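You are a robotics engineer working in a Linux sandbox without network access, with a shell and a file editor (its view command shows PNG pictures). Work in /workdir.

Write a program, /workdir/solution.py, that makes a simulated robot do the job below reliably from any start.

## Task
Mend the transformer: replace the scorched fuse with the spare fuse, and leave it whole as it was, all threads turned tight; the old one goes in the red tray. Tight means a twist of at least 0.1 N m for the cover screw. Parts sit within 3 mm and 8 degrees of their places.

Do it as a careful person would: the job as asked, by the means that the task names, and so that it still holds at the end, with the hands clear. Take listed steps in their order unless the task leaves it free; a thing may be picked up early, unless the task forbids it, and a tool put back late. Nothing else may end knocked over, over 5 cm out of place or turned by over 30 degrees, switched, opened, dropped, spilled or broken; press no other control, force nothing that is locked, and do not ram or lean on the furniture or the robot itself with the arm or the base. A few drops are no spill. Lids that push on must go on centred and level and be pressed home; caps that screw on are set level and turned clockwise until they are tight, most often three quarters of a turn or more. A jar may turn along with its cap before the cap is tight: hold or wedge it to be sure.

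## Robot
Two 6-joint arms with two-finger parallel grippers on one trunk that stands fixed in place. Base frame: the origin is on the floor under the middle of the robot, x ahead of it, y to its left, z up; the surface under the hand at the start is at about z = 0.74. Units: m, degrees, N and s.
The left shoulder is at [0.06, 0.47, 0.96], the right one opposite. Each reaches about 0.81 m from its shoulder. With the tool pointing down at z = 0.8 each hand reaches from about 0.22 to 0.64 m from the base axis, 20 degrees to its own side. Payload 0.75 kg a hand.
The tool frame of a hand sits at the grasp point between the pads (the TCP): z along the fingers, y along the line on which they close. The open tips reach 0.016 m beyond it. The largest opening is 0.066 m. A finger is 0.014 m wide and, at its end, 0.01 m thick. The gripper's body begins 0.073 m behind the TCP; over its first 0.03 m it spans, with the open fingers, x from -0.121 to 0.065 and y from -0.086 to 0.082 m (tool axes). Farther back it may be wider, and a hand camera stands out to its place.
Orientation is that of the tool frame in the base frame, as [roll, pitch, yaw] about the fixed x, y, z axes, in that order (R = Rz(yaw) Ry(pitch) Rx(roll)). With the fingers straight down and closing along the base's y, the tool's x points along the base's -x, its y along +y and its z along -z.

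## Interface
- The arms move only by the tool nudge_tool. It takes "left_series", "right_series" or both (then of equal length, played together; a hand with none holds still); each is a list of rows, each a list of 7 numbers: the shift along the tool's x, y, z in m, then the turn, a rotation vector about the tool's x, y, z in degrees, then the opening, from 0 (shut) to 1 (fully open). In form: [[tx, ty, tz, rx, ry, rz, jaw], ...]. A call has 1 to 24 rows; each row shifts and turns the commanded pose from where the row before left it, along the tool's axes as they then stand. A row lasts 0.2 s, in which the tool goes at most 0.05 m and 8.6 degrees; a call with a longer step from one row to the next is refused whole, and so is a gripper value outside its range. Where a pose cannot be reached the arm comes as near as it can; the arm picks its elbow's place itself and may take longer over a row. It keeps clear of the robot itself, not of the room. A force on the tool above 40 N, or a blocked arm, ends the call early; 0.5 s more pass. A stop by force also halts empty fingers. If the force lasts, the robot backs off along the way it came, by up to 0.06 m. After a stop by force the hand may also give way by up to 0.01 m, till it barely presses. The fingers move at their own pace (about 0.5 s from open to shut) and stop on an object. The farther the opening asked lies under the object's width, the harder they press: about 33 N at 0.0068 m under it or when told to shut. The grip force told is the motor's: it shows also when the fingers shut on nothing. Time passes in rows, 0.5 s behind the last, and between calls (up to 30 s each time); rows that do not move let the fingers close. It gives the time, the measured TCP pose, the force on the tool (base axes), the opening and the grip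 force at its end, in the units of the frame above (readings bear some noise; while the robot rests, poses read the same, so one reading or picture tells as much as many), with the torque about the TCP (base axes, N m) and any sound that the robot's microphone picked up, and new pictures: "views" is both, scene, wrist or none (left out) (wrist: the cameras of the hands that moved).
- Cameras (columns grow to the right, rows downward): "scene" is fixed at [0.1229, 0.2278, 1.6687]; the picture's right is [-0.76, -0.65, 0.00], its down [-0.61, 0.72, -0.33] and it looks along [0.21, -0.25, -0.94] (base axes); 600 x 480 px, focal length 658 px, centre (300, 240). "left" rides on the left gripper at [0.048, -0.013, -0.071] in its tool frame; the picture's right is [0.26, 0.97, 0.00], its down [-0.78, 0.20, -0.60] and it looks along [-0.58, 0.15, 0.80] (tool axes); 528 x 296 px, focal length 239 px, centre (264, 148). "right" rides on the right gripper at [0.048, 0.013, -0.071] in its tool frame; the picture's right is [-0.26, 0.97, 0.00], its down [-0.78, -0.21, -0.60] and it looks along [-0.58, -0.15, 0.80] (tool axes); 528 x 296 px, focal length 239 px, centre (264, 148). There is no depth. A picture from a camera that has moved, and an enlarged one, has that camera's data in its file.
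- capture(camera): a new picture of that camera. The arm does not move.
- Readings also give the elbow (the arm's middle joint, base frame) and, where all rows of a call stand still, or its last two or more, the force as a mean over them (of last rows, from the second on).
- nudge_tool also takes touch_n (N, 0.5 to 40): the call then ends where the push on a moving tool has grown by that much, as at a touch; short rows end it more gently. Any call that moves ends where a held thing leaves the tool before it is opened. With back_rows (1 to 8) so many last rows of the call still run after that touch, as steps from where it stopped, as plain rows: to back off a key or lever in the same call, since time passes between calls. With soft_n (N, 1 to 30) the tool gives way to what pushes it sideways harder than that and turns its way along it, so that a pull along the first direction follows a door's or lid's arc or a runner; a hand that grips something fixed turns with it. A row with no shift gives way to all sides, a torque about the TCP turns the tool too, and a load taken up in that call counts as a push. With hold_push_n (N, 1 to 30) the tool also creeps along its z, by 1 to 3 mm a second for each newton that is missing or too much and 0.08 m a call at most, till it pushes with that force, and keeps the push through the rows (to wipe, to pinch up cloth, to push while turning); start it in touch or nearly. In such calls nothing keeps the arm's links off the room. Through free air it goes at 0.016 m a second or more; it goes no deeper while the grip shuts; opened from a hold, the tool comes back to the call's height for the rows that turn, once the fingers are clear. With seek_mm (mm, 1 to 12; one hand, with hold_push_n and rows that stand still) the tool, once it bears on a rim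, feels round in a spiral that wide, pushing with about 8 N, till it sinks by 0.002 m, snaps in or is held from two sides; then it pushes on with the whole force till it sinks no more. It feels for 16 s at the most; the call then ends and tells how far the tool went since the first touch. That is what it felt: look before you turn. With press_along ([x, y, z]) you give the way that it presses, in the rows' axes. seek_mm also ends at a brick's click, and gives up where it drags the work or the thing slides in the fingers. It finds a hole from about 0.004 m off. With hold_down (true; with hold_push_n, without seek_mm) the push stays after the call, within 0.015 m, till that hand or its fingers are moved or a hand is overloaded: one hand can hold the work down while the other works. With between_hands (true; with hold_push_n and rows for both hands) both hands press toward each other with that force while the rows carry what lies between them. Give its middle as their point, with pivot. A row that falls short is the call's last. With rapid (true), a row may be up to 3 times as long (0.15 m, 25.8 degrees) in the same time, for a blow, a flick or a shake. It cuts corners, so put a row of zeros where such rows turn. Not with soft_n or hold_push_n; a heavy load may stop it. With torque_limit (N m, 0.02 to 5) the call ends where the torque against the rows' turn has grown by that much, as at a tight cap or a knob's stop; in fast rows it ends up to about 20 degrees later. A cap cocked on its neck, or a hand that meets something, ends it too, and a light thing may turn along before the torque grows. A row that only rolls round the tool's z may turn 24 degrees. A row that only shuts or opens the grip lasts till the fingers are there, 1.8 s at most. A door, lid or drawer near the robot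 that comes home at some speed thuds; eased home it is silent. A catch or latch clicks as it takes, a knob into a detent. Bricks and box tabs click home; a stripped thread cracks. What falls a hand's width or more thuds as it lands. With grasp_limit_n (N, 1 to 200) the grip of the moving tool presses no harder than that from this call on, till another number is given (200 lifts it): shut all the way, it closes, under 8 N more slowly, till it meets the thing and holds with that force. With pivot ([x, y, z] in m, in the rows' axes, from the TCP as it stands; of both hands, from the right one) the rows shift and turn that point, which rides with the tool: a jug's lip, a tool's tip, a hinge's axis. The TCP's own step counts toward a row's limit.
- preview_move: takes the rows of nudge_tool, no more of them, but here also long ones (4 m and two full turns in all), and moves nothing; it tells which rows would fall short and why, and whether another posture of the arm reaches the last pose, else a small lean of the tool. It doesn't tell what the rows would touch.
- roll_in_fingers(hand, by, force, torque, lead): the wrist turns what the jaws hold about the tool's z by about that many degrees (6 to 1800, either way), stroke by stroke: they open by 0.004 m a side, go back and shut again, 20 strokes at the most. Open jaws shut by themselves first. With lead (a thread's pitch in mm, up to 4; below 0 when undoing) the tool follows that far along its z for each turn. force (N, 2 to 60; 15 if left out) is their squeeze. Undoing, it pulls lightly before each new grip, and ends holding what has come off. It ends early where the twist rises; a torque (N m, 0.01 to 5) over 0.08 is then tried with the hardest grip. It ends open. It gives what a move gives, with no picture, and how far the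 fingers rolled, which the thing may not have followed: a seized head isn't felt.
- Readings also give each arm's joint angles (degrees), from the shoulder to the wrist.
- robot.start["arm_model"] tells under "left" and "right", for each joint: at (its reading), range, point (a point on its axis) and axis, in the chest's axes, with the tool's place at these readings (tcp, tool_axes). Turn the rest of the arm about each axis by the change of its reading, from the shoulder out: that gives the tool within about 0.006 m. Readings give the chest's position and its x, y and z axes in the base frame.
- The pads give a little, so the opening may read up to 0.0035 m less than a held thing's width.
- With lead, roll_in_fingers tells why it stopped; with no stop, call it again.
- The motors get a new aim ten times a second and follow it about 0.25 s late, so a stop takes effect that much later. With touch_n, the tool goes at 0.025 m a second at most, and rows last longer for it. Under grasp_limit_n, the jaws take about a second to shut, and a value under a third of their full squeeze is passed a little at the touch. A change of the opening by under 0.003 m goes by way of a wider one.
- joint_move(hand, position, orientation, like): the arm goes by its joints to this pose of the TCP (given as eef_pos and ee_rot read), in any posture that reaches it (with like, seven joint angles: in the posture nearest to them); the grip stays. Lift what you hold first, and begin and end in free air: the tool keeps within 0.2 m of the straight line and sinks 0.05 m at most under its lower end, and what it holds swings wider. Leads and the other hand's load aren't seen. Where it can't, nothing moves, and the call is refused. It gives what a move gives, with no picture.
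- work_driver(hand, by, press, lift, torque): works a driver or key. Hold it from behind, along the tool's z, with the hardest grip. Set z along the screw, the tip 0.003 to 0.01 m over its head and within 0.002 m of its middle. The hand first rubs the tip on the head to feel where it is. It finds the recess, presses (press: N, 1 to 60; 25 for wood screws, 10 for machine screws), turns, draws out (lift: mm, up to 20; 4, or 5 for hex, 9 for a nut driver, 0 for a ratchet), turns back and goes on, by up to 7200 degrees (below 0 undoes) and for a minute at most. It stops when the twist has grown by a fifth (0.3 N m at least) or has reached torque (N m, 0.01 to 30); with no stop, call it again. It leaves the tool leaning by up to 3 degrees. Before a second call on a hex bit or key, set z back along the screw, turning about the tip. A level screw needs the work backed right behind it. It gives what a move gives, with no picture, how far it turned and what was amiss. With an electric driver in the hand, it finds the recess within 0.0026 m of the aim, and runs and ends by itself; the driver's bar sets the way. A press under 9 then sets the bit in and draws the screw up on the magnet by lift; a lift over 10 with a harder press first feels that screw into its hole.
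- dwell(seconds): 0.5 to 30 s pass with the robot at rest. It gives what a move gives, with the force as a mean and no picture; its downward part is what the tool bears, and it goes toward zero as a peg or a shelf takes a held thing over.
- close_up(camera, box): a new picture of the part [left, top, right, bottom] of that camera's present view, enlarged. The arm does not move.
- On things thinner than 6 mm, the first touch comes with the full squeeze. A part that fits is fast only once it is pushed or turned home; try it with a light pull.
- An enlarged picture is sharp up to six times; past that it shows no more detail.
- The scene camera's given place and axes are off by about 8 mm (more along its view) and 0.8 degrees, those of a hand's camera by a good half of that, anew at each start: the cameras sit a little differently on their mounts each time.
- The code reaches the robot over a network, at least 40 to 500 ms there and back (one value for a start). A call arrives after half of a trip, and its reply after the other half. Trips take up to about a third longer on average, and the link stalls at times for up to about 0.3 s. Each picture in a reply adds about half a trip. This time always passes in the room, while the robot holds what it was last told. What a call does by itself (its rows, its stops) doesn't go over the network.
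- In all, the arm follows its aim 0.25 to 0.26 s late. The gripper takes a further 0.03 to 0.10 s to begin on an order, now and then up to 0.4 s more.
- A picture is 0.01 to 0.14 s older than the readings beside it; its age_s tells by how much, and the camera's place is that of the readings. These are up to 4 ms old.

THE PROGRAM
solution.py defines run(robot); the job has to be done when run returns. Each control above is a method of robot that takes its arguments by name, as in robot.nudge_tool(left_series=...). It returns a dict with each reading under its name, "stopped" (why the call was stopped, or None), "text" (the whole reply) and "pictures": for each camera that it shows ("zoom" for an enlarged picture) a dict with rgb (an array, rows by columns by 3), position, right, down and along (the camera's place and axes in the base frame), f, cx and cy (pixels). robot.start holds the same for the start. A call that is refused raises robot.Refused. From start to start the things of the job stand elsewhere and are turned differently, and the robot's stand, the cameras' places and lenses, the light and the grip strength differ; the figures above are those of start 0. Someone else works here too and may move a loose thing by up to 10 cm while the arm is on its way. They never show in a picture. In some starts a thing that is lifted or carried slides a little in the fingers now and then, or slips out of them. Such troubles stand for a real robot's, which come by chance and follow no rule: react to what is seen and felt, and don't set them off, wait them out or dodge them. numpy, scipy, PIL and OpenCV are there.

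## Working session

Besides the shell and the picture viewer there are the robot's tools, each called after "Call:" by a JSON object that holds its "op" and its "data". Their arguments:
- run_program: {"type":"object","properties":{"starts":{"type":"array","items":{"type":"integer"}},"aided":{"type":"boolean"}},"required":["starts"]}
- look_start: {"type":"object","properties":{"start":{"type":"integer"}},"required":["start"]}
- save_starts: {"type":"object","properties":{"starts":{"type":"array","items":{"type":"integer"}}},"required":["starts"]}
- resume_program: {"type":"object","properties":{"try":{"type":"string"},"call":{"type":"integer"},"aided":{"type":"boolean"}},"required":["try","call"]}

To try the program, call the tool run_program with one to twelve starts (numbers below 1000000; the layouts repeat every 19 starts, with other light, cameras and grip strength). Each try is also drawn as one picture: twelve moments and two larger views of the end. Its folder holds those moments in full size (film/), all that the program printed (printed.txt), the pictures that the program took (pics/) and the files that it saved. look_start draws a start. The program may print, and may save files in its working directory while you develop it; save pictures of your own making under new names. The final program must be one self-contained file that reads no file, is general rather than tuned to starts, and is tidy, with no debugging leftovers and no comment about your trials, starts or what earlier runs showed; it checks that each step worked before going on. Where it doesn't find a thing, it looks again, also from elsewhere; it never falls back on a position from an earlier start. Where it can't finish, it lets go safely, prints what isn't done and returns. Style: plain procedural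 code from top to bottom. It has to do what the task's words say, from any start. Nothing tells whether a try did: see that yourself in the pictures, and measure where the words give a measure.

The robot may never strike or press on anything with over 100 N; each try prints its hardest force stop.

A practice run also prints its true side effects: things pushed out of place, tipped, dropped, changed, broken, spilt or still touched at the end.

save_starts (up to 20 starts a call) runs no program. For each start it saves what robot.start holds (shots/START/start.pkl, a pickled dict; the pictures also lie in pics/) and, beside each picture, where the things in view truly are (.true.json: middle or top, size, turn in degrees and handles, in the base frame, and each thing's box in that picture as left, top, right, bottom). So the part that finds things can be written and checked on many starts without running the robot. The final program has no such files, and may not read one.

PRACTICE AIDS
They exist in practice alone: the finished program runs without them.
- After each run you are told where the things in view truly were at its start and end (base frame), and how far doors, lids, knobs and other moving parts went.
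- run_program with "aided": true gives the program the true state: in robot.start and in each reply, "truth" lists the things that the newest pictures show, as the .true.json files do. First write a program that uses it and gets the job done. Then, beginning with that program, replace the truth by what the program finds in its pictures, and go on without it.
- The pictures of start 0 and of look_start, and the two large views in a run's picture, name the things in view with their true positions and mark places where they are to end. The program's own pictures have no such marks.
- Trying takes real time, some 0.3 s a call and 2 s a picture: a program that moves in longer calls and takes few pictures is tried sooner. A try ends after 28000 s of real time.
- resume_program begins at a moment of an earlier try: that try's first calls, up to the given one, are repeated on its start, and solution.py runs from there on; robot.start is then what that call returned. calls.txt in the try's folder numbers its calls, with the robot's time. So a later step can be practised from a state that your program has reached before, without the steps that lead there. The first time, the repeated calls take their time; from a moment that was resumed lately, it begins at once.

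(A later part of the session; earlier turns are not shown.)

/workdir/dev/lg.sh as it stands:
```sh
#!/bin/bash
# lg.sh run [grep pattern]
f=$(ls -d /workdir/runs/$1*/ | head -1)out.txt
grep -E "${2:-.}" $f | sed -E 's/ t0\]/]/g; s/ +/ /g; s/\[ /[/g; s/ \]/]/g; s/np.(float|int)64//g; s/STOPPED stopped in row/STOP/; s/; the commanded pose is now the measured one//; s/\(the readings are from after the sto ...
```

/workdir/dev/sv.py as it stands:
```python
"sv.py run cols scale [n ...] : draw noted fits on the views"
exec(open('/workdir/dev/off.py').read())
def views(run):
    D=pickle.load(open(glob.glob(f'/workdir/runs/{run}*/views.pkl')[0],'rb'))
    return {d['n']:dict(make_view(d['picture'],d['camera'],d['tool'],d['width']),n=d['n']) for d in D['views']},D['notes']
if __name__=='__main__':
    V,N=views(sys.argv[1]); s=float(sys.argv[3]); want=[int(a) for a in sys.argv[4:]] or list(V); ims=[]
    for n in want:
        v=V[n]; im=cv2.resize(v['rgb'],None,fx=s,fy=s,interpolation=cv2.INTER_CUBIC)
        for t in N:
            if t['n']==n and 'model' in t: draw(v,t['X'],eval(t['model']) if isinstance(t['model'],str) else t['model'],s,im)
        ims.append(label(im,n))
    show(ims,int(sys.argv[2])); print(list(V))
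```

```bash
cd /workdir && dev/lg.sh 039_start39 | sed -n '/MARK close/,$p' | grep -E 'in hand|TROUBLE|released' | sed -E 's/ F=\[[^,]*,[^,]*, ([^]]*)\] Tz=[^ ]*/ F\1/; s/\[base [^]]*\][^]]*\]//; s/\[spare.*//' | head -24 | cut -c1-190; dev/lg.sh 039_start38 | sed -n '/MARK tighten/,$p' | grep -E 'lag|TROUBLE|STOP|inspect' | tail -9 | cut -c1-130;  dev/lg.sh 039_start38 'STOP.*force'; for r in 43 47; do dev/lg.sh 039_start$r | grep -B7 'TROUBLE bin' | cut -c1-120; done
```

```text
293 t402 cover in hand 1.0 [.1 -.3 -.1 .7 -.2 .1] F4.4 w=53.8 [cover [.298, -.138, .768] y-12]
295 t406 TROUBLE close_transformer the cover slipped out of the fingers [cover [.299, -.097, .769] y-16 t85]  [screw [.309, -.065, .759] y-66 t154] 
319 t427 cover in hand .776 [. -.8 -1.7 -.9 .3 .3] F1.9 w=54.2 [cover [.298, -.1, .767] y-16 t90]
322 t430 cover in hand .707 [. .1 -. -.3 -.2 .] F-6.8 w=54.2 [cover [.299, -.1, .833] y-16 t90]
324 t432 cover in hand .812 [. .1 -.4 -1.1 -.1 .2] F-.2 w=54.2 [cover [.301, -.04, .848] y-15 t94]
329 t437 cover in hand .94 [. .4 .1 -1.7 .1 -.1] F9.0 w=54.2 [cover [.301, -.033, .824] y-14 t92]
331 t440 cover in hand .64 [. -1.6 3.9 -1.4 1.8 -.4] F-.9 w=53.2 [cover [.305, -.026, .824] y-14 t96]
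331 t440 TROUBLE close_transformer the cover meets something on its way down [cover [.305, -.026, .824] y-14 t96]  [screw [.309, -.081, .744] y30 t76] 
334 t448 cover in hand .722 [-. . -. -.1 -.4 .] F.8 w=53.2 [cover [.307, -.152, .839] y-14 t98]
338 t453 cover in hand .693 [. -. -.1 -.1 -.1 -.] F2.7 w=53.2 [cover [.309, -.154, .814] y-14 t98]
340 t455 cover in hand .702 [-. -. -.1 -.1 . -.] F3.2 w=53.2 [cover [.308, -.153, .799] y-15 t98]
342 t457 cover in hand .702 [-. . -. -.1 . .] F3.3 w=53.2 [cover [.308, -.155, .785] y-15 t98]
345 t461 cover in hand .708 [. -. -.1 -. .7 -.] F2.1 w=53.2 [cover [.308, -.153, .77] y-15 t98]
348 t464 released [cover [.308, -.152, .767] y-15 t90]  [screw [.309, -.081, .744] y30 t76]
371 t485 cover in hand .973 [-. -.2 -.1 -.1 -.2 .1] F6.0 w=54.6 [cover [.308, -.153, .767] y-16 t90]
374 t488 cover in hand .965 [-.1 -. -. . -. -.] F-7.7 w=54.6 [cover [.308, -.155, .834] y-16 t90]
376 t490 cover in hand .956 [-. -.1 -.1 .1 -. .2] F.8 w=54.6 [cover [.302, -.035, .844] y-14 t90]
380 t494 cover in hand .956 [-.1 -.1 .1 .3 -. -.] F12.6 w=54.6 [cover [.3, -.035, .824] y-14 t90]
382 t496 cover in hand .938 [-.1 . 1.3 -2.1 .7 -.1] F-.6 w=54.0 [cover [.303, -.031, .824] y-15 t91]
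382 t496 TROUBLE close_transformer the cover meets something on its way down [cover [.303, -.031, .824] y-15 t91]  [screw [.309, -.081, .744] y30 t76] 
385 t507 cover in hand .947 [-.1 .2 .1 -.6 . -.2] F-3.1 w=54.0 [cover [.31, -.148, .847] y-15 t90]
390 t513 cover in hand .965 [-. -. -. -.2 -.1 -.] F2.6 w=54.0 [cover [.308, -.153, .809] y-16 t90]
392 t514 cover in hand .973 [. . . -.1 . -.] F2.1 w=54.0 [cover [.309, -.15, .796] y-15 t90]
394 t516 cover in hand .956 [. . . . . .] F3.3 w=54.0 [cover [.308, -.151, .786] y-15 t90]
386 t544 lag 3.0 rise 1.352 
399 t558 lag .0 rise 1.352 
412 t576 TROUBLE tighten_screw the cover screw is not to be seen [cover [.262, .006, .772] y-106] [base [.258, -.008, .768] y-106]
440 t605 lag 9.0 rise 1.352 
453 t618 TROUBLE tighten_screw the cover screw is not to be seen [cover [.262, .006, .772] y-106] [base [.258, -.008, .768] y-106]
463 t626 TROUBLE tighten_screw the cover screw is not to be seen [cover [.262, .006, .772] y-106] [base [.258, -.008, .768] y-106]
473 t634 TROUBLE tighten_screw the cover screw is not to be seen [cover [.262, .006, .772] y-106] [base [.258, -.008, .768] y-106]
488 t647 TROUBLE tighten_screw the cover screw is not to be seen [cover [.262, .006, .772] y-106] [base [.258, -.008, .768] y-106]
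498 t654 TROUBLE tighten_screw the cover screw is not to be seen [cover [.262, .006, .772] y-106] [base [.258, -.008, .768] y-106]
348 t511 STOP 2 (left hand): the force on the tool passed its limit at 40 N 
186 t310 laid [-2. -.8 -. . -. -.2] F=[.3, .2, 4.9] Tz=0.02 w=8.6 
189 t314 lies [scorched [.345, -.073, .745] y-65 t9]
189 t314 travel right [.25 -.36 1.05] z .8 room .025
190 t318 travel left [.31 -.03 .85] z .848 room .025
192 t321 recognise scorched [(0.85), (0.36), (0.34), (0.28), (0.14), (0.04)] [.34 -.07 .74]
192 t321 travel left [.34 -.07 .79] z .8 room .025
194 t326 locate .0 [11.9 -16.8 . . . .]
194 t326 TROUBLE bin_old_fuse the scorched is not where it was [cover [.428, -.166, .767] y-81] [base [.525, -.145, .768
167 t336 pull F=[1.3, 1.4, -13.9] Tz=-.01 w=8.4 
168 t338 pull F=[1.4, 1.0, -12.9] Tz=-.04 w=8.4 
169 t339 pull F=[-.1, .1, -6.4] Tz=-.04 w=0.2 
170 t340 STOP 1 (right hand): the held thing left the tool
170 t340 pull F=[1.6, .8, 1.2] Tz=-.04 w=0.2 
171 t342 pull F=[2.5, 2.3, -5.9] Tz=-.07 w=0.2 
172 t343 pull F=[1.2, 2.3, -6.4] Tz=-.07 w=0.2 
173 t345 TROUBLE bin_old_fuse the scorched slipped out of the fingers [cover [.424, -.223, .767] y-79] [base [.313, -.19
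```

```bash
cd /workdir && sed -n '292,297p' runs/039_start39/calls.txt | cut -c1-330; dev/lg.sh 039_start39 | awk '$1>=290 && $1<=300' | cut -c1-200; ls runs/039_start39/ runs/039_start39/film | head -40; grep -il slip runs/0*/printed.txt; for r in runs/03[0-9]* runs/02[5-9]*; do grep -H "left the tool" $r/out.txt 2>/dev/null | cut -c1-80; done | head -20
```

```text
292 402.5 s nudge_tool
293 402.6 s capture
294 404.2 s nudge_tool
295 405.6 s nudge_tool
296 406.4 s nudge_tool
297 407.9 s nudge_tool
291 t401 locate .992 [.1 .1 -.1 .1 -.2 -.]
293 t402 cover in hand 1.0 [.1 -.3 -.1 .7 -.2 .1] F=[-1.1, -2.9, 4.4] Tz=-.03 w=53.8 [cover [.298, -.138, .768] y-12]
295 t406 TROUBLE close_transformer the cover slipped out of the fingers [cover [.299, -.097, .769] y-16 t85] [base [.313, -.039, .768] y-14] [screw [.309, -.065, .759] y-66 t154] [spare [.336, -.045, 
296 t406 STOP 1 (right hand): the held thing left the tool
297 t408 travel right [.34 -.05 .86] z .859 room .025
299 t410 locate .837 [-.6 3.5 -.2 .4 -.2 -.3]
299 t410 locate .439 [-10.2 1.2 .3 .6 -.6 1.4]
299 t410 travel right [.34 -.05 .83] z .86 room .023
runs/039_start39/:
calls.txt
film
film.png
out.txt
pics
printed.txt
solution.py
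state_bin_old_fuse.pkl
state_close_transformer.pkl
state_find_things.pkl
state_fit_spare.pkl
state_open_transformer.pkl
views.pkl

runs/039_start39/film:
00_0s.png
01_22s.png
02_58s.png
03_83s.png
04_111s.png
05_146s.png
06_193s.png
07_245s.png
08_305s.png
09_376s.png
10_490s.png
11_600s.png
runs/032_start4/printed.txt
runs/039_start39/printed.txt
runs/039_start47/printed.txt
runs/039_start39/out.txt:296 t406 STOPPED stopped in row 1 (right hand): the hel
runs/039_start39/out.txt:463 t596 STOPPED stopped in row 2 (right hand): the hel
runs/039_start47/out.txt:170 t340 STOPPED stopped in row 1 (right hand): the hel
runs/025_start4/out.txt:269 t430 STOPPED stopped in row 5 (right hand): the held
runs/025_start4/out.txt:269 t430   turned 232.0 [ 7.72 -5.93  0.78] F=[0.5, -0.1
runs/025_start4/out.txt:278 t445 STOPPED stopped in row 5 (right hand): the held
runs/025_start4/out.txt:278 t445   turned 158.3 [10.03  2.65  0.48] F=[1.2, 1.8,
```

```bash
cd /workdir && dev/lg.sh 039_start38 | awk '($1>=340 && $1<=351) || ($1>=376 && $1<=412)' | grep -vE 'travel|locate' | sed -E 's/\[base.*//' | cut -c1-140; dev/lg.sh 039_start39 | grep -B6 'TROUBLE fit' | cut -c1-120; python3 dev/sv.py 039_start38 3 0.6 377 386 399 412 463 473 > /dev/null
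```

```text
342 t500 sight [.77 .53] 27 [screw [.262, .005, .798] y12]
342 t500 lag 1.956 rise 2.016 
345 t505 land [-1.6 .2 .4] F=[.2, -.3, 3.0] Tz=-.09 w=26.8 
347 t510 stroke True 238.94 F=[-3.9, 7.6, 6.3] Tz=0.1 w=9.5 [screw [.261, .005, .797] y148] 
348 t511 STOP 2 (left hand): the force on the tool passed its limit at 40 N 
350 t511 sight [.65 -.] 75 [screw [.261, .005, .797] y147]
350 t511 lag 16.94 rise 1.352 
377 t536 sight [-.08 -.05] 72 [screw [.261, .005, .797] y147]
377 t536 lag .0 rise 1.352 
380 t539 land [20.3 15.9 -48.2] F=[.5, -1.2, -4.1] Tz=0.02 w=26.5 
381 t540 land [24.5 17.7 -45.5] F=[5.3, -15.6, -2.0] Tz=0.08 w=26.5 
382 t541 land [25.8 19.2 -44.6] F=[5.6, -16.5, -1.8] Tz=0.12 w=26.5 
383 t542 land [25.6 20.8 -42.4] F=[5.6, -15.7, -3.4] Tz=0.04 w=26.5 
383 t542 stroke False .0 F=[5.6, -15.7, -3.4] Tz=0.04 w=26.5 [screw [.261, .005, .797] y147] 
386 t544 sight [-.09 -.36] 69 [screw [.261, .005, .797] y147]
386 t544 lag 3.0 rise 1.352 
390 t549 land [33.2 23.5 -65.6] F=[4.9, -16.3, -1.7] Tz=0.06 w=26.5 
392 t551 land [34.8 26.9 -62.9] F=[3.9, -15.8, -1.7] Tz=0.06 w=26.5 
394 t555 land [34.8 34.4 -48.3] F=[4.7, -15.5, -3.0] Tz=0.12 w=26.5 
396 t556 land [35.1 34.8 -48.4] F=[3.5, -11.2, -2.0] Tz=0.05 w=26.5 
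396 t556 stroke False .0 F=[3.5, -11.2, -2.0] Tz=0.05 w=26.5 [screw [.261, .005, .797] y147] 
399 t558 sight [-.3 .3] 69 [screw [.261, .005, .797] y147]
399 t558 lag .0 rise 1.352 
403 t569 land [34.5 57.6 -26.6] F=[4.0, -14.3, -.5] Tz=0.15 w=26.3 
405 t572 land [34.3 57.5 -25.6] F=[2.0, -6.3, 3.1] Tz=0.09 w=26.2 
407 t573 land [34.3 57.7 -25.5] F=[2.7, -5.3, 3.7] Tz=0.14 w=26.2 
409 t575 land [34.3 57.7 -25.4] F=[3.0, -5.3, 2.9] Tz=0.12 w=26.2 
409 t575 stroke False .0 F=[3.0, -5.3, 2.9] Tz=0.12 w=26.2 [screw [.261, .005, .797] y147] 
412 t576 TROUBLE tighten_screw the cover screw is not to be seen [cover [.262, .006, .772] y-106] 
190 t284 locate .607 [-.3 .1 . -.5 .4 .]
190 t284 at fuse [1.99 -.3 2.25] F=[-7.7, -15.0, 3.0] Tz=0.03 w=29.9 
192 t286 locate .566 [-.1 .1 .1 -.4 .3 -.1]
192 t286 at fuse [1.88 -.06 3.97] F=[-7.2, -15.6, 3.5] Tz=0.04 w=29.9 
193 t286 locate .562 [. . -. -.4 .3 -.]
193 t286 at fuse [1.84 -.06 3.96] F=[-7.2, -15.6, 3.5] Tz=0.04 w=29.9 
194 t288 TROUBLE fit_spare the fingers missed the spare fuse [cover [.298, -.137, .767] y-12] [base [.311, -.038, .768] 
```

View /workdir/tmp/v.png

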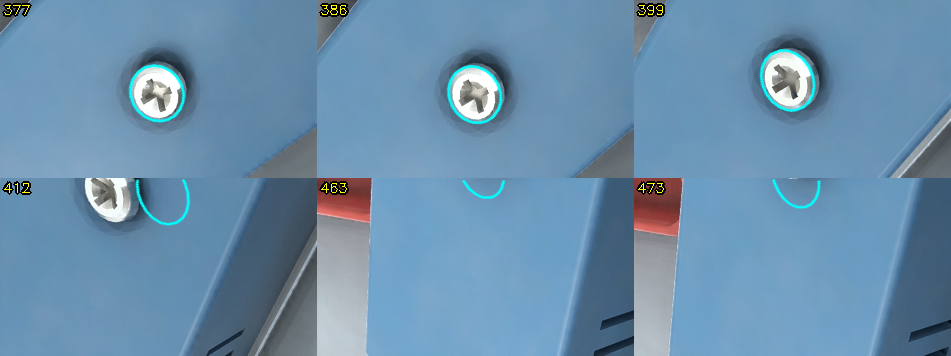

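```bash
cd /workdir; wc -l src/*; cat src/50_arm.py
```

```text
   82 src/10_geom.py
   64 src/20_models.py
  225 src/30_vision.py
   84 src/40_detect.py
  193 src/50_arm.py
  178 src/60_plan.py
  161 src/65_look.py
  149 src/70_screw.py
  191 src/75_cover.py
  271 src/80_fuse.py
   98 src/90_run.py
 1696 total
# ---------------------------------------------------------------- the arms

JOINTS = [0, 1, 3, 4, 5, 6]
SLACK = np.radians([0.22, 1.65, 0.5, 0.15, 0.3, 0.22])  # how far friction lets each joint's aim reverse unanswered
OPEN, AJAR, NARROW, SHUT = 1.0, 0.4, 0.3, 0.0
TIPS = 16 * MM  # from the TCP to the fingertips


def reading(hand, name):
    return S["now"][f"{hand}_{name}"]


def read_pose(hand):
    return frame(Rotation.from_euler("xyz", reading(hand, "ee_rot"), degrees=True).as_matrix(), reading(hand, "eef_pos"))


def tool(hand):
    """The tool's pose, corrected for what is known of the joints' zero errors."""
    return advanced(read_pose(hand), jacobian(hand) @ S["zero"][hand])


def width(hand):
    return reading(hand, "gripper_width")


def push(hand):
    """The upward force on the tool."""
    return reading(hand, "force")[2]


def heard(word):
    return any(word in line for line in S["sounds"])


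def shoulder(hand):
    return np.array(S["model"][hand]["point"][1]) + S["now"]["chest position"]


def bearing(hand, point):
    """The direction from the shoulder to a point (degrees)."""
    d = point[:2] - shoulder(hand)[:2]
    return np.degrees(np.arctan2(d[1], d[0]))


def wrist_roll(hand, T):
    """The last joint's angle at this pose of the tool."""
    return wrap(180 + bearing(hand, T[:3, 3]) - heading(T))


def stretch(hand, T):
    """How far the wrist is from the shoulder; the arm is straight at 0.61 m."""
    return norm(at(T, [0, 0, -0.2]) - shoulder(hand))


def within_reach(hand, T, limit=0.575):
    """The pose, leaned outward about the TCP as far as it takes to reach it."""
    a = np.radians(bearing(hand, T[:3, 3]))
    for angle in range(0, 46):
        leaned = frame(turn(angle * np.sin(a), -angle * np.cos(a))[:3, :3] @ T[:3, :3], T[:3, 3])
        if stretch(hand, leaned) <= limit:
            break
    return leaned


def jacobian(hand):
    model, T, points, axes = S["model"][hand], np.eye(4), [], []
    for j in JOINTS:
        point, axis = np.array(model["point"][j]), unit(np.array(model["axis"][j]))
        points.append(at(T, point))
        axes.append(T[:3, :3] @ axis)
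        T = T @ shift(*point) @ turn(*axis * (reading(hand, "joint angles")[j] - model["at"][j])) @ shift(*-point)
    return np.r_[np.cross(axes, at(T, model["tcp"]) - np.array(points)).T, np.transpose(axes)]


def gap(A, B):
    """From pose A to pose B, in the base frame's axes."""
    return np.r_[B[:3, 3] - A[:3, 3], rotvec(B[:3, :3] @ A[:3, :3].T)]


def advanced(T, d):
    return frame(rot(d[3:]) @ T[:3, :3], T[:3, 3] + d[:3])


def between(A, B, step=0.04, degrees=8.0):
    """Poses from A (left out) to B, no farther apart than a row may go."""
    d = gap(A, B)
    n = max(1, int(np.ceil(max(norm(d[:3]) / step, np.degrees(norm(d[3:])) / degrees))))
    return [advanced(A, d * k / n) for k in range(1, n + 1)]


def play(hand, path, **options):
    """Run through (pose, opening) pairs, the poses being relative to the hand's present aim.
    Returns why the arm stopped early, or None."""
    T, rows = np.eye(4), []
    for B, opening in path:
        x = untwist(inv(T) @ B)
        row = np.r_[x[:3].round(4), np.degrees(x[3:]).round(1)]
        T = T @ twist(np.r_[row[:3], np.radians(row[3:])])
        rows.append([*map(float, row), round(float(opening), 3)])
    S["sounds"] = []
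    for i in range(0, len(rows), 24):
        S["now"] = S["robot"].nudge_tool(**{hand + "_series": rows[i:i + 24]}, **options)
        S["jaw"][hand] = rows[i:i + 24][-1][6]
        S["sounds"] += [line for line in S["now"]["text"].split("\n") if "heard" in line]
        if S["now"]["stopped"]:
            say("STOPPED", S["now"]["stopped"])  #D
            break
    return S["now"]["stopped"]


def set_jaws(hand, opening, rows=2, **options):
    return play(hand, [(np.eye(4), opening)] * rows, **options)


def move(hand, goal, opening=None, via=(), step=0.04, rest=1, take_up=1.0, **options):
    """Take the hand from where it is measured to be to the goal, making up for the joints' friction."""
    opening = S["jaw"][hand] if opening is None else opening
    start, J = read_pose(hand), jacobian(hand)
    stations = [start] + [advanced(T, -J @ S["zero"][hand]) for T in (*via, goal)]
    last = stations[-2]
    wanted = np.linalg.solve(J, gap(last, stations[-1]))
    extra = (np.sign(wanted) * SLACK / 2 - S["slack"][hand]) * np.clip(abs(wanted) / np.radians(0.1), 0, 1) * take_up
    stations[-1] = advanced(stations[-1], J @ extra)
    if not via and abs(extra[1]) > SLACK[1] / 3:
        stations.insert(1, advanced(start, J @ extra))
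    poses = [T for A, B in zip(stations, stations[1:]) for T in between(A, B, step)]
    stopped = play(hand, [(inv(start) @ T, opening) for T in poses + poses[-1:] * rest], **options)
    done = np.linalg.solve(J, gap(last, read_pose(hand)))
    note(move=np.degrees([S["slack"][hand], wanted, extra, done]), hand=hand, stretch=stretch(hand, start), F=reading(hand, "force"))  #D
    slack = np.clip(S["slack"][hand] + wanted + extra - done, -SLACK / 2, SLACK / 2)
    S["slack"][hand] = np.where(abs(done) > np.radians(0.3), np.sign(done) * SLACK / 2, slack)
    return stopped


def creep(hand, goal, opening=None, step=3 * MM, **options):
    """A short move that leaves out the two joints that scatter most; the tool leans a little instead."""
    J, joints, axes = jacobian(hand), [1, 3, 4, 5], [0, 1, 2, 5]
    turns = np.linalg.solve(J[np.ix_(axes, joints)], gap(tool(hand), goal)[axes])
    leaning = advanced(tool(hand), J[:, joints] @ turns)
    return move(hand, leaning if lean(inv(goal) @ leaning) < 1.5 else goal, opening, step=step, **options)


def settle(hand, goal, within=1 * MM, tries=3, opening=None):
    """Close in on the goal in free air; the height counts half."""
    for _ in range(tries):
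        d = gap(tool(hand), goal)
        if norm(d[:3] * [1, 1, 0.5]) < within and norm(d[3:]) < np.radians(0.8):
            break
        move(hand, goal, opening, take_up=1.0 if norm(d[:3]) > 5 * MM else 0.7)


def sink(hand, goal, within=1 * MM, tries=4):
    """Close in on the goal without ever going up, so that the shoulder stays ready to press down."""
    for _ in range(tries):
        d = gap(tool(hand), goal)
        if norm(d[:2]) < within and d[2] > -1.5 * MM:
            break
        creep(hand, shift(z=min(0.0, -0.4 * MM - d[2])) @ goal, step=1.5 * MM)


def hand_view(hand, picture=None):
    picture = picture or S["robot"].capture(camera=hand)["pictures"][hand]
    return make_view(picture, tool(hand) @ S["mount"][hand], tool(hand), width(hand))


def close_view(hand, point, size):
    """An enlarged picture about a point, at least size (m) high."""
    C = at(inv(tool(hand) @ S["mount"][hand]), point)
    lens = S["lens"][hand]
    full = np.array([lens["cx"], lens["cy"]])
    half = full * np.clip(size / 2 * lens["f"] / C[2] / full[1], 1 / 6, 1)
    middle = np.clip(pixels(lens, C), half, 2 * full - half)
    box = [int(round(b)) for b in (*(middle - half), *(middle + half))]
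    return hand_view(hand, S["robot"].close_up(camera=hand, box=box)["pictures"]["zoom"])


def straighten(hand, X):
    """X is the seen pose of a thing that stands level: put its lean down to the wrist's zero errors."""
    before, axes = tool(hand), jacobian(hand)[3:5, 3:5]
    error = np.cross(X[:3, 2], [0, 0, 1])[:2]
    S["zero"][hand][3:5] += np.linalg.solve(axes.T @ axes + 0.01 * np.eye(2), axes.T @ error)
    X = tool(hand) @ inv(before) @ X
    return level(X[:2, 3], X[2, 3], heading(X))


def locate(view, model, guess, radius, tilt=1.0, heave=4 * MM):
    """Search round the guess, then fit; returns the pose and the share of its edges found."""
    X, _ = search(view, model, guess, radius, (-4, 0, 4))
    X, share = fit([view], model, X, [max(radius, 4 * MM)] * 2 + [heave, tilt, tilt, 4])
    say("locate", share, off(guess, X)); note(model=model, X=X)  #D
    return X, share
```

```bash
cd /workdir; cat src/70_screw.py src/60_plan.py
```

```text
# ---------------------------------------------------------------- the cover screw

STILL = np.eye(4)
PITCH, THREAD = 1 * MM, 6 * MM  # the lead of a turn, and how far the screw goes into its post


def over_screw(hand, roll, height=0.0):
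    """The fingertips at this height above the cover, round the screw, with the wrist at this angle."""
    point = S["place"]["cover"][:3, 3]
    return level(point[:2], point[2] + TIPS + height, 180 + bearing(hand, point) - roll) @ DOWN


def stroke_range(hand):
    """The wrist angles between which the gripper swings clear of the screwdriver."""
    rolls = np.arange(-160, 161, 10)
    space = np.array([min(0.045, room(arm_points(hand, over_screw(hand, r)), ["cover", "base"])) for r in rolls])
    options = [(space[i:i + n + 1].min() + 1e-3 * n - 2e-5 * abs(rolls[i] + 5 * n), rolls[i], rolls[i + n])
               for n in (24, 21, 15, 12) for i in range(len(rolls) - n)]
    say("stroke range", max(options))  #D
    return max(options)[1:]


def spin(degrees, opening, step=22, start=STILL):
    n = int(np.ceil(abs(degrees) / step))
    return [(start @ turn(z=degrees * k / n), opening) for k in range(1, n + 1)]


def sight_screw(hand):
    """Place the cover's middle by the screw's head, and note the angle of its cross.
    Returns how far the head has moved against the cover since the last look."""
    cover = pinpoint(hand, "cover", COVER, 0.006, heave=0.01 * MM)
    view, X, offset = find_head(hand, cover, S["rise"], S["rise"] > 4 * MM)
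    remember("cover", cover @ shift(*offset))
    before, S["offset"], S["cross"] = S.get("offset", offset), offset, cross_angle(view, X)
    say("sight", offset * 1e3, S["cross"], tr("screw"))  #D
    return norm(offset - before)


def come_to_screw(hand, roll):
    """Bring the hand over the screw and set the open fingertips on the cover, since touch tells its height best."""
    travel(hand, over_screw(hand, roll, 0.045), OPEN)
    pinpoint(hand, "cover", COVER, 0.012, square_up=True, heave=1 * MM)
    move(hand, over_screw(hand, roll, 0.02), AJAR)
    sight_screw(hand)
    move(hand, over_screw(hand, roll, 5 * MM), step=0.01)
    play(hand, [(STILL, AJAR)] * 9, hold_push_n=2)
    error = tool(hand)[2, 3] - over_screw(hand, roll)[2, 3]
    say("feel", error * 1e3, st(hand))  #D
    remember("cover", shift(z=np.clip(error, -5 * MM, 5 * MM)) @ S["place"]["cover"])
    play(hand, [(shift(z=-0.014), AJAR), (shift(z=-0.028), AJAR)])
    S["slack"][hand][1] = -SLACK[1] / 2
    sight_screw(hand)


def grip_head(hand, roll):
    """Lower the fingertips round the head to just above the cover and shut them; False if they miss."""
    goal = over_screw(hand, roll, 1 * MM + max(0.0, S["rise"] - 2 * MM) / 3)
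    settle(hand, shift(z=9 * MM) @ goal, 2 * MM, 2)
    for k in range(4):
        creep(hand, goal, take_up=1.0 if k == 0 else 0.5)
        miss = -gap(tool(hand), goal)
        say("land", off(goal, tool(hand))[:3], st(hand))  #D
        if norm(miss[:2]) < (1.2 if S["rise"] > 5 * MM else 2) * MM and (miss[2] < 0.5 * MM or push(hand) > 9):
            break
    if norm(miss[:2]) > 4 * MM or miss[2] > 2.5 * MM:
        return False
    play(hand, [(STILL, 0.3), (STILL, 0.2), (STILL, SHUT)])
    return 7.5 * MM < width(hand) < 13 * MM


def wrench(hand, roll, degrees, step=22, **options):
    """Turn the screw once by the wrist (clockwise above 0), let go and wind back. Returns how far the
    fingers turned with the head between them, and whether the twist stopped them."""
    gripped = grip_head(hand, roll)
    before, stopped, turned = heading(tool(hand)), None, 0.0
    if gripped:
        stopped = play(hand, [(STILL, SHUT)] * 2 + spin(degrees, SHUT, step), hold_push_n=5, **options)
        turned = degrees / 2 + wrap(before - heading(tool(hand)) - degrees / 2)
    held = gripped and width(hand) > 7.5 * MM
    say("stroke", gripped, turned, st(hand), tr("screw", "base"))  #D
    eased, lifted = shift(z=-0.5 * MM * max(0.0, push(hand))), shift(z=-0.028)
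    play(hand, [(eased, S["jaw"][hand]), (eased, AJAR), (eased, AJAR), (lifted, AJAR)] + spin(-turned, AJAR, start=lifted))
    S["slack"][hand][1] = -SLACK[1] / 2
    return turned * held, held and "torque" in (stopped or "")


def stroke(hand, roll, degrees, step=22, **options):
    """One turn of the wrist and a look at what it did. Returns how far the fingers turned,
    how far the screw's cross stayed behind them, and whether the twist stopped them."""
    cross, rise = S["cross"], S["rise"]
    turned, felt = wrench(hand, roll, degrees, step, **options)
    S["tipped"] = sight_screw(hand) > 3 * MM and rise > 4 * MM
    lag = abs(wrap(4 * (cross - S["cross"] - turned))) / 4
    if lag < 20:
        S["rise"] = np.clip(rise - turned / 360 * PITCH, 0, THREAD)
    say("lag", lag, "rise", S["rise"] * 1e3, "TIPPED" * bool(S["tipped"]))  #D
    return abs(turned), lag, felt


def loosen_screw(hand):
    """Undo the screw until it is out of its thread; it stays standing in the cover's hole."""
    approach(hand, "cover", best_grip(hand, "cover", COVER_GRIP, ["base"]))
    height, _ = inspect_screw(hand, S["rise"])
    S["rise"] = min(height, THREAD - 1 * MM) if height > 2 * MM else 0.0
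    low, high = stroke_range(hand)
    come_to_screw(hand, high)
    left = max(THREAD - S["rise"], 2 * MM) / PITCH * 360 + 400
    for _ in range(5000 // (high - low)):
        turned, lag, _ = stroke(hand, high, low - high)
        left -= turned * (lag < 20)
        if left < 0 or S["tipped"]:
            height, offset = inspect_screw(hand, THREAD)
            if norm(offset) > 3 * MM if S["tipped"] else height > THREAD - 1.5 * MM:
                S["rise"] = THREAD
                return
            come_to_screw(hand, high)
    S["rise"] = min(S["rise"], THREAD - 1 * MM)
    raise Failed("the cover screw does not come loose")


def tighten_screw(hand):
    """Run the screw in until a twist beyond the one asked for is felt, it turns no more and its head is down."""
    approach(hand, "cover", best_grip(hand, "cover", COVER_GRIP, ["base"]))
    if S["rise"] > 4 * MM and norm(inspect_screw(hand, S["rise"])[1]) > 3 * MM:
        S["rise"] = THREAD
        close_transformer(hand)
    low, high = stroke_range(hand)
    come_to_screw(hand, low)
    running, felt = True, False
    for _ in range(32):
        if running and S["rise"] > 1.2 * MM:
            turned, lag, _ = stroke(hand, low, high - low)
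            running = S["rise"] > 3 * MM or (turned > 0 and lag < 20)
        elif not felt:
            felt = stroke(hand, low, 120, step=5.5, torque_limit=0.13)[2]
        else:
            turned, lag, _ = stroke(hand, low, 45, step=4)
            if turned > 40 and lag > 30:
                break
            felt = turned < 40 or lag > 8
        if S["tipped"]:
            raise Failed("the cover screw seems to have tipped over")
    else:
        raise Failed("the cover screw does not get tight")
    S["rise"] = np.clip(inspect_screw(hand, 0.0)[0], 0, THREAD)
    if S["rise"] > 2 * MM:
        raise Failed("the cover screw sticks before it is down")


# ---------------------------------------------------------------- keeping clear of things

# Boxes round each thing, in its own frame: x from, x to, half the width, height above the table
BOXES = {"base": [(-0.068, 0.096, 0.029, 0.06)],
         "cover": [(-0.066, 0.066, 0.027, 0.062)],
         "tray": [(-0.055, 0.055, 0.04, 0.024)],
         "rest": [(-0.028, 0.063, 0.02, 0.03)],
         "stand": [(-0.04, 0.04, 0.04, 0.066), (-0.022, 0.022, 0.022, 0.215)],
         "spare": [(-0.019, 0.019, 0.006, 0.011)],
         "scorched": [(-0.019, 0.019, 0.006, 0.011)]}
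OUTLINE = np.array([(-121, -25), (-121, 25), (-30, 86), (30, 86), (65, 35), (65, -35), (30, -86), (-30, -86)]) * MM
BODY = np.array([[*scale * (a + t * (b - a)), -z] for a, b in zip(OUTLINE, np.roll(OUTLINE, 1, 0)) for t in (0, 0.33, 0.67)
                 for scale, z in ((0.6, 0.073), (1, 0.073), (1, 0.12), (1, 0.17))])
FINGERS = np.vstack([finger_tip(0.026, side, length) for side in (1, -1) for length in (30, 60)])
COVER_RIM = np.array([[x, y, -55] for x in np.linspace(-66, 66, 7) for y in (-27, 0, 27)]) * MM
NOTHING = np.zeros((0, 3))


def room(points, ignore=()):
    """The least distance from the points to the things on the table."""
    least = 1.0
    for name, X in S["place"].items():
        if name not in ignore:
            x, y, z = at(inv(level(X[:2, 3], TABLE, heading(X))), points).T
            for x0, x1, half, top in BOXES[name]:
                out = np.c_[np.maximum(x0 - x, x - x1), abs(y) - half, z - top]
                least = min(least, (norm(out.clip(0), axis=1) + out.max(1).clip(None, 0)).min())
    return least


def arm_points(hand, T, load=NOTHING):
    """Points on the gripper, on its load and under the forearm."""
    wrist, root = at(T, [0, 0, -0.2]), shoulder(hand)
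    along = unit(wrist - root)
    bend = np.sqrt(max(0.0, 0.306 ** 2 - (stretch(hand, T) / 2) ** 2))
    elbow = (wrist + root) / 2 + bend * unit([0, 0, 1] - along[2] * along)
    forearm = wrist + np.linspace(0, 1, 8)[:, None] * (elbow - wrist) - [0, 0, 0.04]
    return np.r_[at(T, np.r_[BODY, FINGERS, load]), forearm]


def ease(hand, T, ignore=()):
    """The hand's room at a pose, less a toll for a stretched arm and a wound-up wrist; below 0 it is no use."""
    reach, roll = stretch(hand, T), abs(wrist_roll(hand, T))
    if reach > 0.592 or roll > 150:
        return -reach - roll / 1000
    return min(room(arm_points(hand, T), ignore), 0.04) - 0.4 * max(0.0, reach - 0.555) - roll * 3e-5


def best_grip(hand, name, grip, ignore=()):
    """The grip (the tool's pose in the thing's frame) or its half-turned twin, whichever comes easier."""
    return max((grip, turn(z=180) @ grip), key=lambda G: ease(hand, S["place"][name] @ G, (name, *ignore)))


def fuse_grip(pitch=0):
    """Fingers across the fuse's middle; a pitch leans the wrist back along the fuse for more reach."""
    return DOWN @ turn(y=-pitch) @ shift(-pitch * 0.13 * MM, 0, -11.5 * MM)


COVER_GRIP = shift(z=-3 * MM) @ DOWN


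def free_spots(hand):
    """Points in the hand's reach on the strip of table that the things stand on, and the strip's limits."""
    xs = [at(S["place"][name], [x, y, 0])[0] for name in ("base", "tray", "rest")
          for x0, x1, half, _ in BOXES[name] for x in (x0, x1) for y in (half, -half)]
    near, far = np.clip(min(xs), 0.21, 0.31), max(xs)
    grid = np.array([(x, y) for x in np.arange(near + 0.02, far - 0.02, 0.01) for y in np.arange(-0.5, 0.5, 0.015)])
    reach = norm(grid - shoulder(hand)[:2], axis=1)
    return grid[(reach > 0.25) & (reach < 0.59)], near, far


def detour(xy):
    """A toll for a spot that is far from the base or behind the screwdriver."""
    base, stand = (S["place"][name][:2, 3] for name in ("base", "stand"))
    return 0.05 * norm(xy - base) + 0.15 * max(0.0, 0.15 - norm(np.linspace(base, xy, 8) - stand, axis=1).min())


def parking_place(hand, grip):
    """Where to stand the cover: with room round it, close to the base and out of the way of the fuses."""
    spots, near, far = free_spots(hand)
    tray, options = S["place"]["tray"][:2, 3], []
    for xy in spots:
        if room(np.array([[*xy, TABLE]]), ["cover"]) < 0.035:
            continue
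        for swing in range(-90, 91, 15):
            X = level(xy, TABLE + 55 * MM, heading(S["place"]["cover"]) + swing)
            rim = at(X, COVER_RIM)
            if near - 0.005 < rim[:, 0].min() and rim[:, 0].max() < far + 0.01:
                toll = detour(xy) + 0.06 * max(0.0, 0.25 - norm(xy - tray)) + 3e-5 * abs(swing)
                options.append((min(room(rim, ["cover"]), 0.045) - toll, toll, X))
    options.sort(key=lambda option: -option[0])
    rated = [(min(score, ease(hand, X @ grip, ["cover"]) + 0.005 - toll), X) for score, toll, X in options[:1000]]
    if not rated:
        raise Failed("there is no room to put the cover down")
    say("parking", max(r[0] for r in rated), len(options))  #D
    return max(rated, key=lambda option: option[0])[1]


def relay_place(hand, other, pitch, name):
    """Where a fuse can lie for one hand to take it upright and the other at the pitch: (ease, pose)."""
    best = (-9.0, None)
    for xy in free_spots(hand)[0]:
        toll = detour(xy) + 0.5 * max(0.0, 0.055 - room(np.array([[*xy, TABLE]]), [name]))
        if 0.04 - toll > best[0] and norm(xy - shoulder(other)[:2]) < 0.7:
            for swing in (0, 30, -30):
                X = level(xy, TABLE + 5.3 * MM, bearing(other, xy) + 180 + swing)
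                score = ease(other, X @ fuse_grip(pitch), [name])
                if score - toll > best[0]:
                    score = min(score, max(ease(hand, X @ turn(z=flip) @ fuse_grip(), [name]) for flip in (0, 180)))
                    best = max(best, (score - toll, X), key=lambda option: option[0])
    return best


def release_pose(hand, held):
    """The easiest pose from which a fuse, held so, drops well inside the tray: (ease, pose)."""
    tray, options = S["place"]["tray"], []
    for x, y in [(x, y) for x in (0, -0.022, 0.022) for y in (0, -0.01, 0.01)]:
        point = at(tray, [x, y, 6 * MM])
        for roll in (0, -30, 30, -60, 60):
            for limit in (0.56, 0.575, 0.588):
                upright = level(point[:2], point[2], bearing(hand, point) + 180 - roll) @ DOWN
                T = within_reach(hand, upright, limit - 0.01) @ shift(*-held[:3, 3])
                options.append((ease(hand, T, ["tray", "scorched"]) - 0.3 * np.hypot(x, y) - 2e-4 * lean(T), T))
    return max(options, key=lambda option: option[0])


def viewpoint(hand, point):
    """A pose from which the hand's camera sees the point beyond the shut fingers."""
    poses = [level(point[:2], point[2], bearing(hand, point) + 180 - roll) @ DOWN @ turn(y=-pitch) @ shift(0.02, 0, -0.17)
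             for pitch in range(0, 46, 5) for roll in (0, -30, 30, -60, 60)]
    return max(poses, key=lambda T: ease(hand, T) - 2e-4 * lean(T))


def raised(T, z):
    return shift(z=max(0.0, z - T[2, 3])) @ T


def crossing(hand, A, B):
    """Poses from A to B, with the wrist turning the way that its range allows."""
    swing = bearing(hand, B[:3, 3]) - bearing(hand, A[:3, 3]) + wrist_roll(hand, A) - wrist_roll(hand, B)
    first, last = (gap(level(T[:2, 3], T[2, 3], heading(T)) @ DOWN, T) for T in (A, B))
    poses = []
    for t in np.linspace(0, 1, int(max(norm(B[:3, 3] - A[:3, 3]) / 0.038, abs(swing) / 7.5)) + 2):
        p = A[:3, 3] + t * (B[:3, 3] - A[:3, 3])
        upright = level(p[:2], p[2], heading(A) + t * swing) @ DOWN
        poses.append(within_reach(hand, advanced(upright, first + t * (last - first)), 0.588))
    return poses


def travel(hand, goal, opening=None, load=NOTHING, ignore=(), make_way=True):
    """Up, across and down to the goal, no higher than the things on the way make it needful.
    The other hand is first sent out of the way."""
    if S["at work"] - {hand} and make_way:
        stand_by(HANDS[hand == "left"])
    S["at work"].add(hand)
    routes = []
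    for z in np.arange(0.80, 1.03, 0.02):
        route = crossing(hand, raised(tool(hand), z), raised(goal, z))
        space = min(room(arm_points(hand, T, load), ignore) for T in route)
        routes.append((min(space, 0.025) - 0.03 * z, route))
        if space >= 0.025:
            break
    route = max(routes, key=lambda option: option[0])[1]
    say("travel", hand, goal[:3, 3], "z", min(T[2, 3] for T in route), "room", max(r[0] for r in routes) + 0.024)  #D
    if norm(route[-1][:3, 3] - goal[:3, 3]) < MM:
        route = route[:-1]
    if move(hand, within_reach(hand, goal, 0.594), opening, via=route):
        raise Failed(f"the {hand} arm was stopped on its way: {S['now']['stopped']}")


def stand_by(hand):
    if hand in S["at work"]:
        point = np.array([0.25, 0.36 if hand == "left" else -0.36])
        travel(hand, level(point, 1.05, bearing(hand, point) + 180) @ DOWN, make_way=False)
        S["at work"].remove(hand)
```

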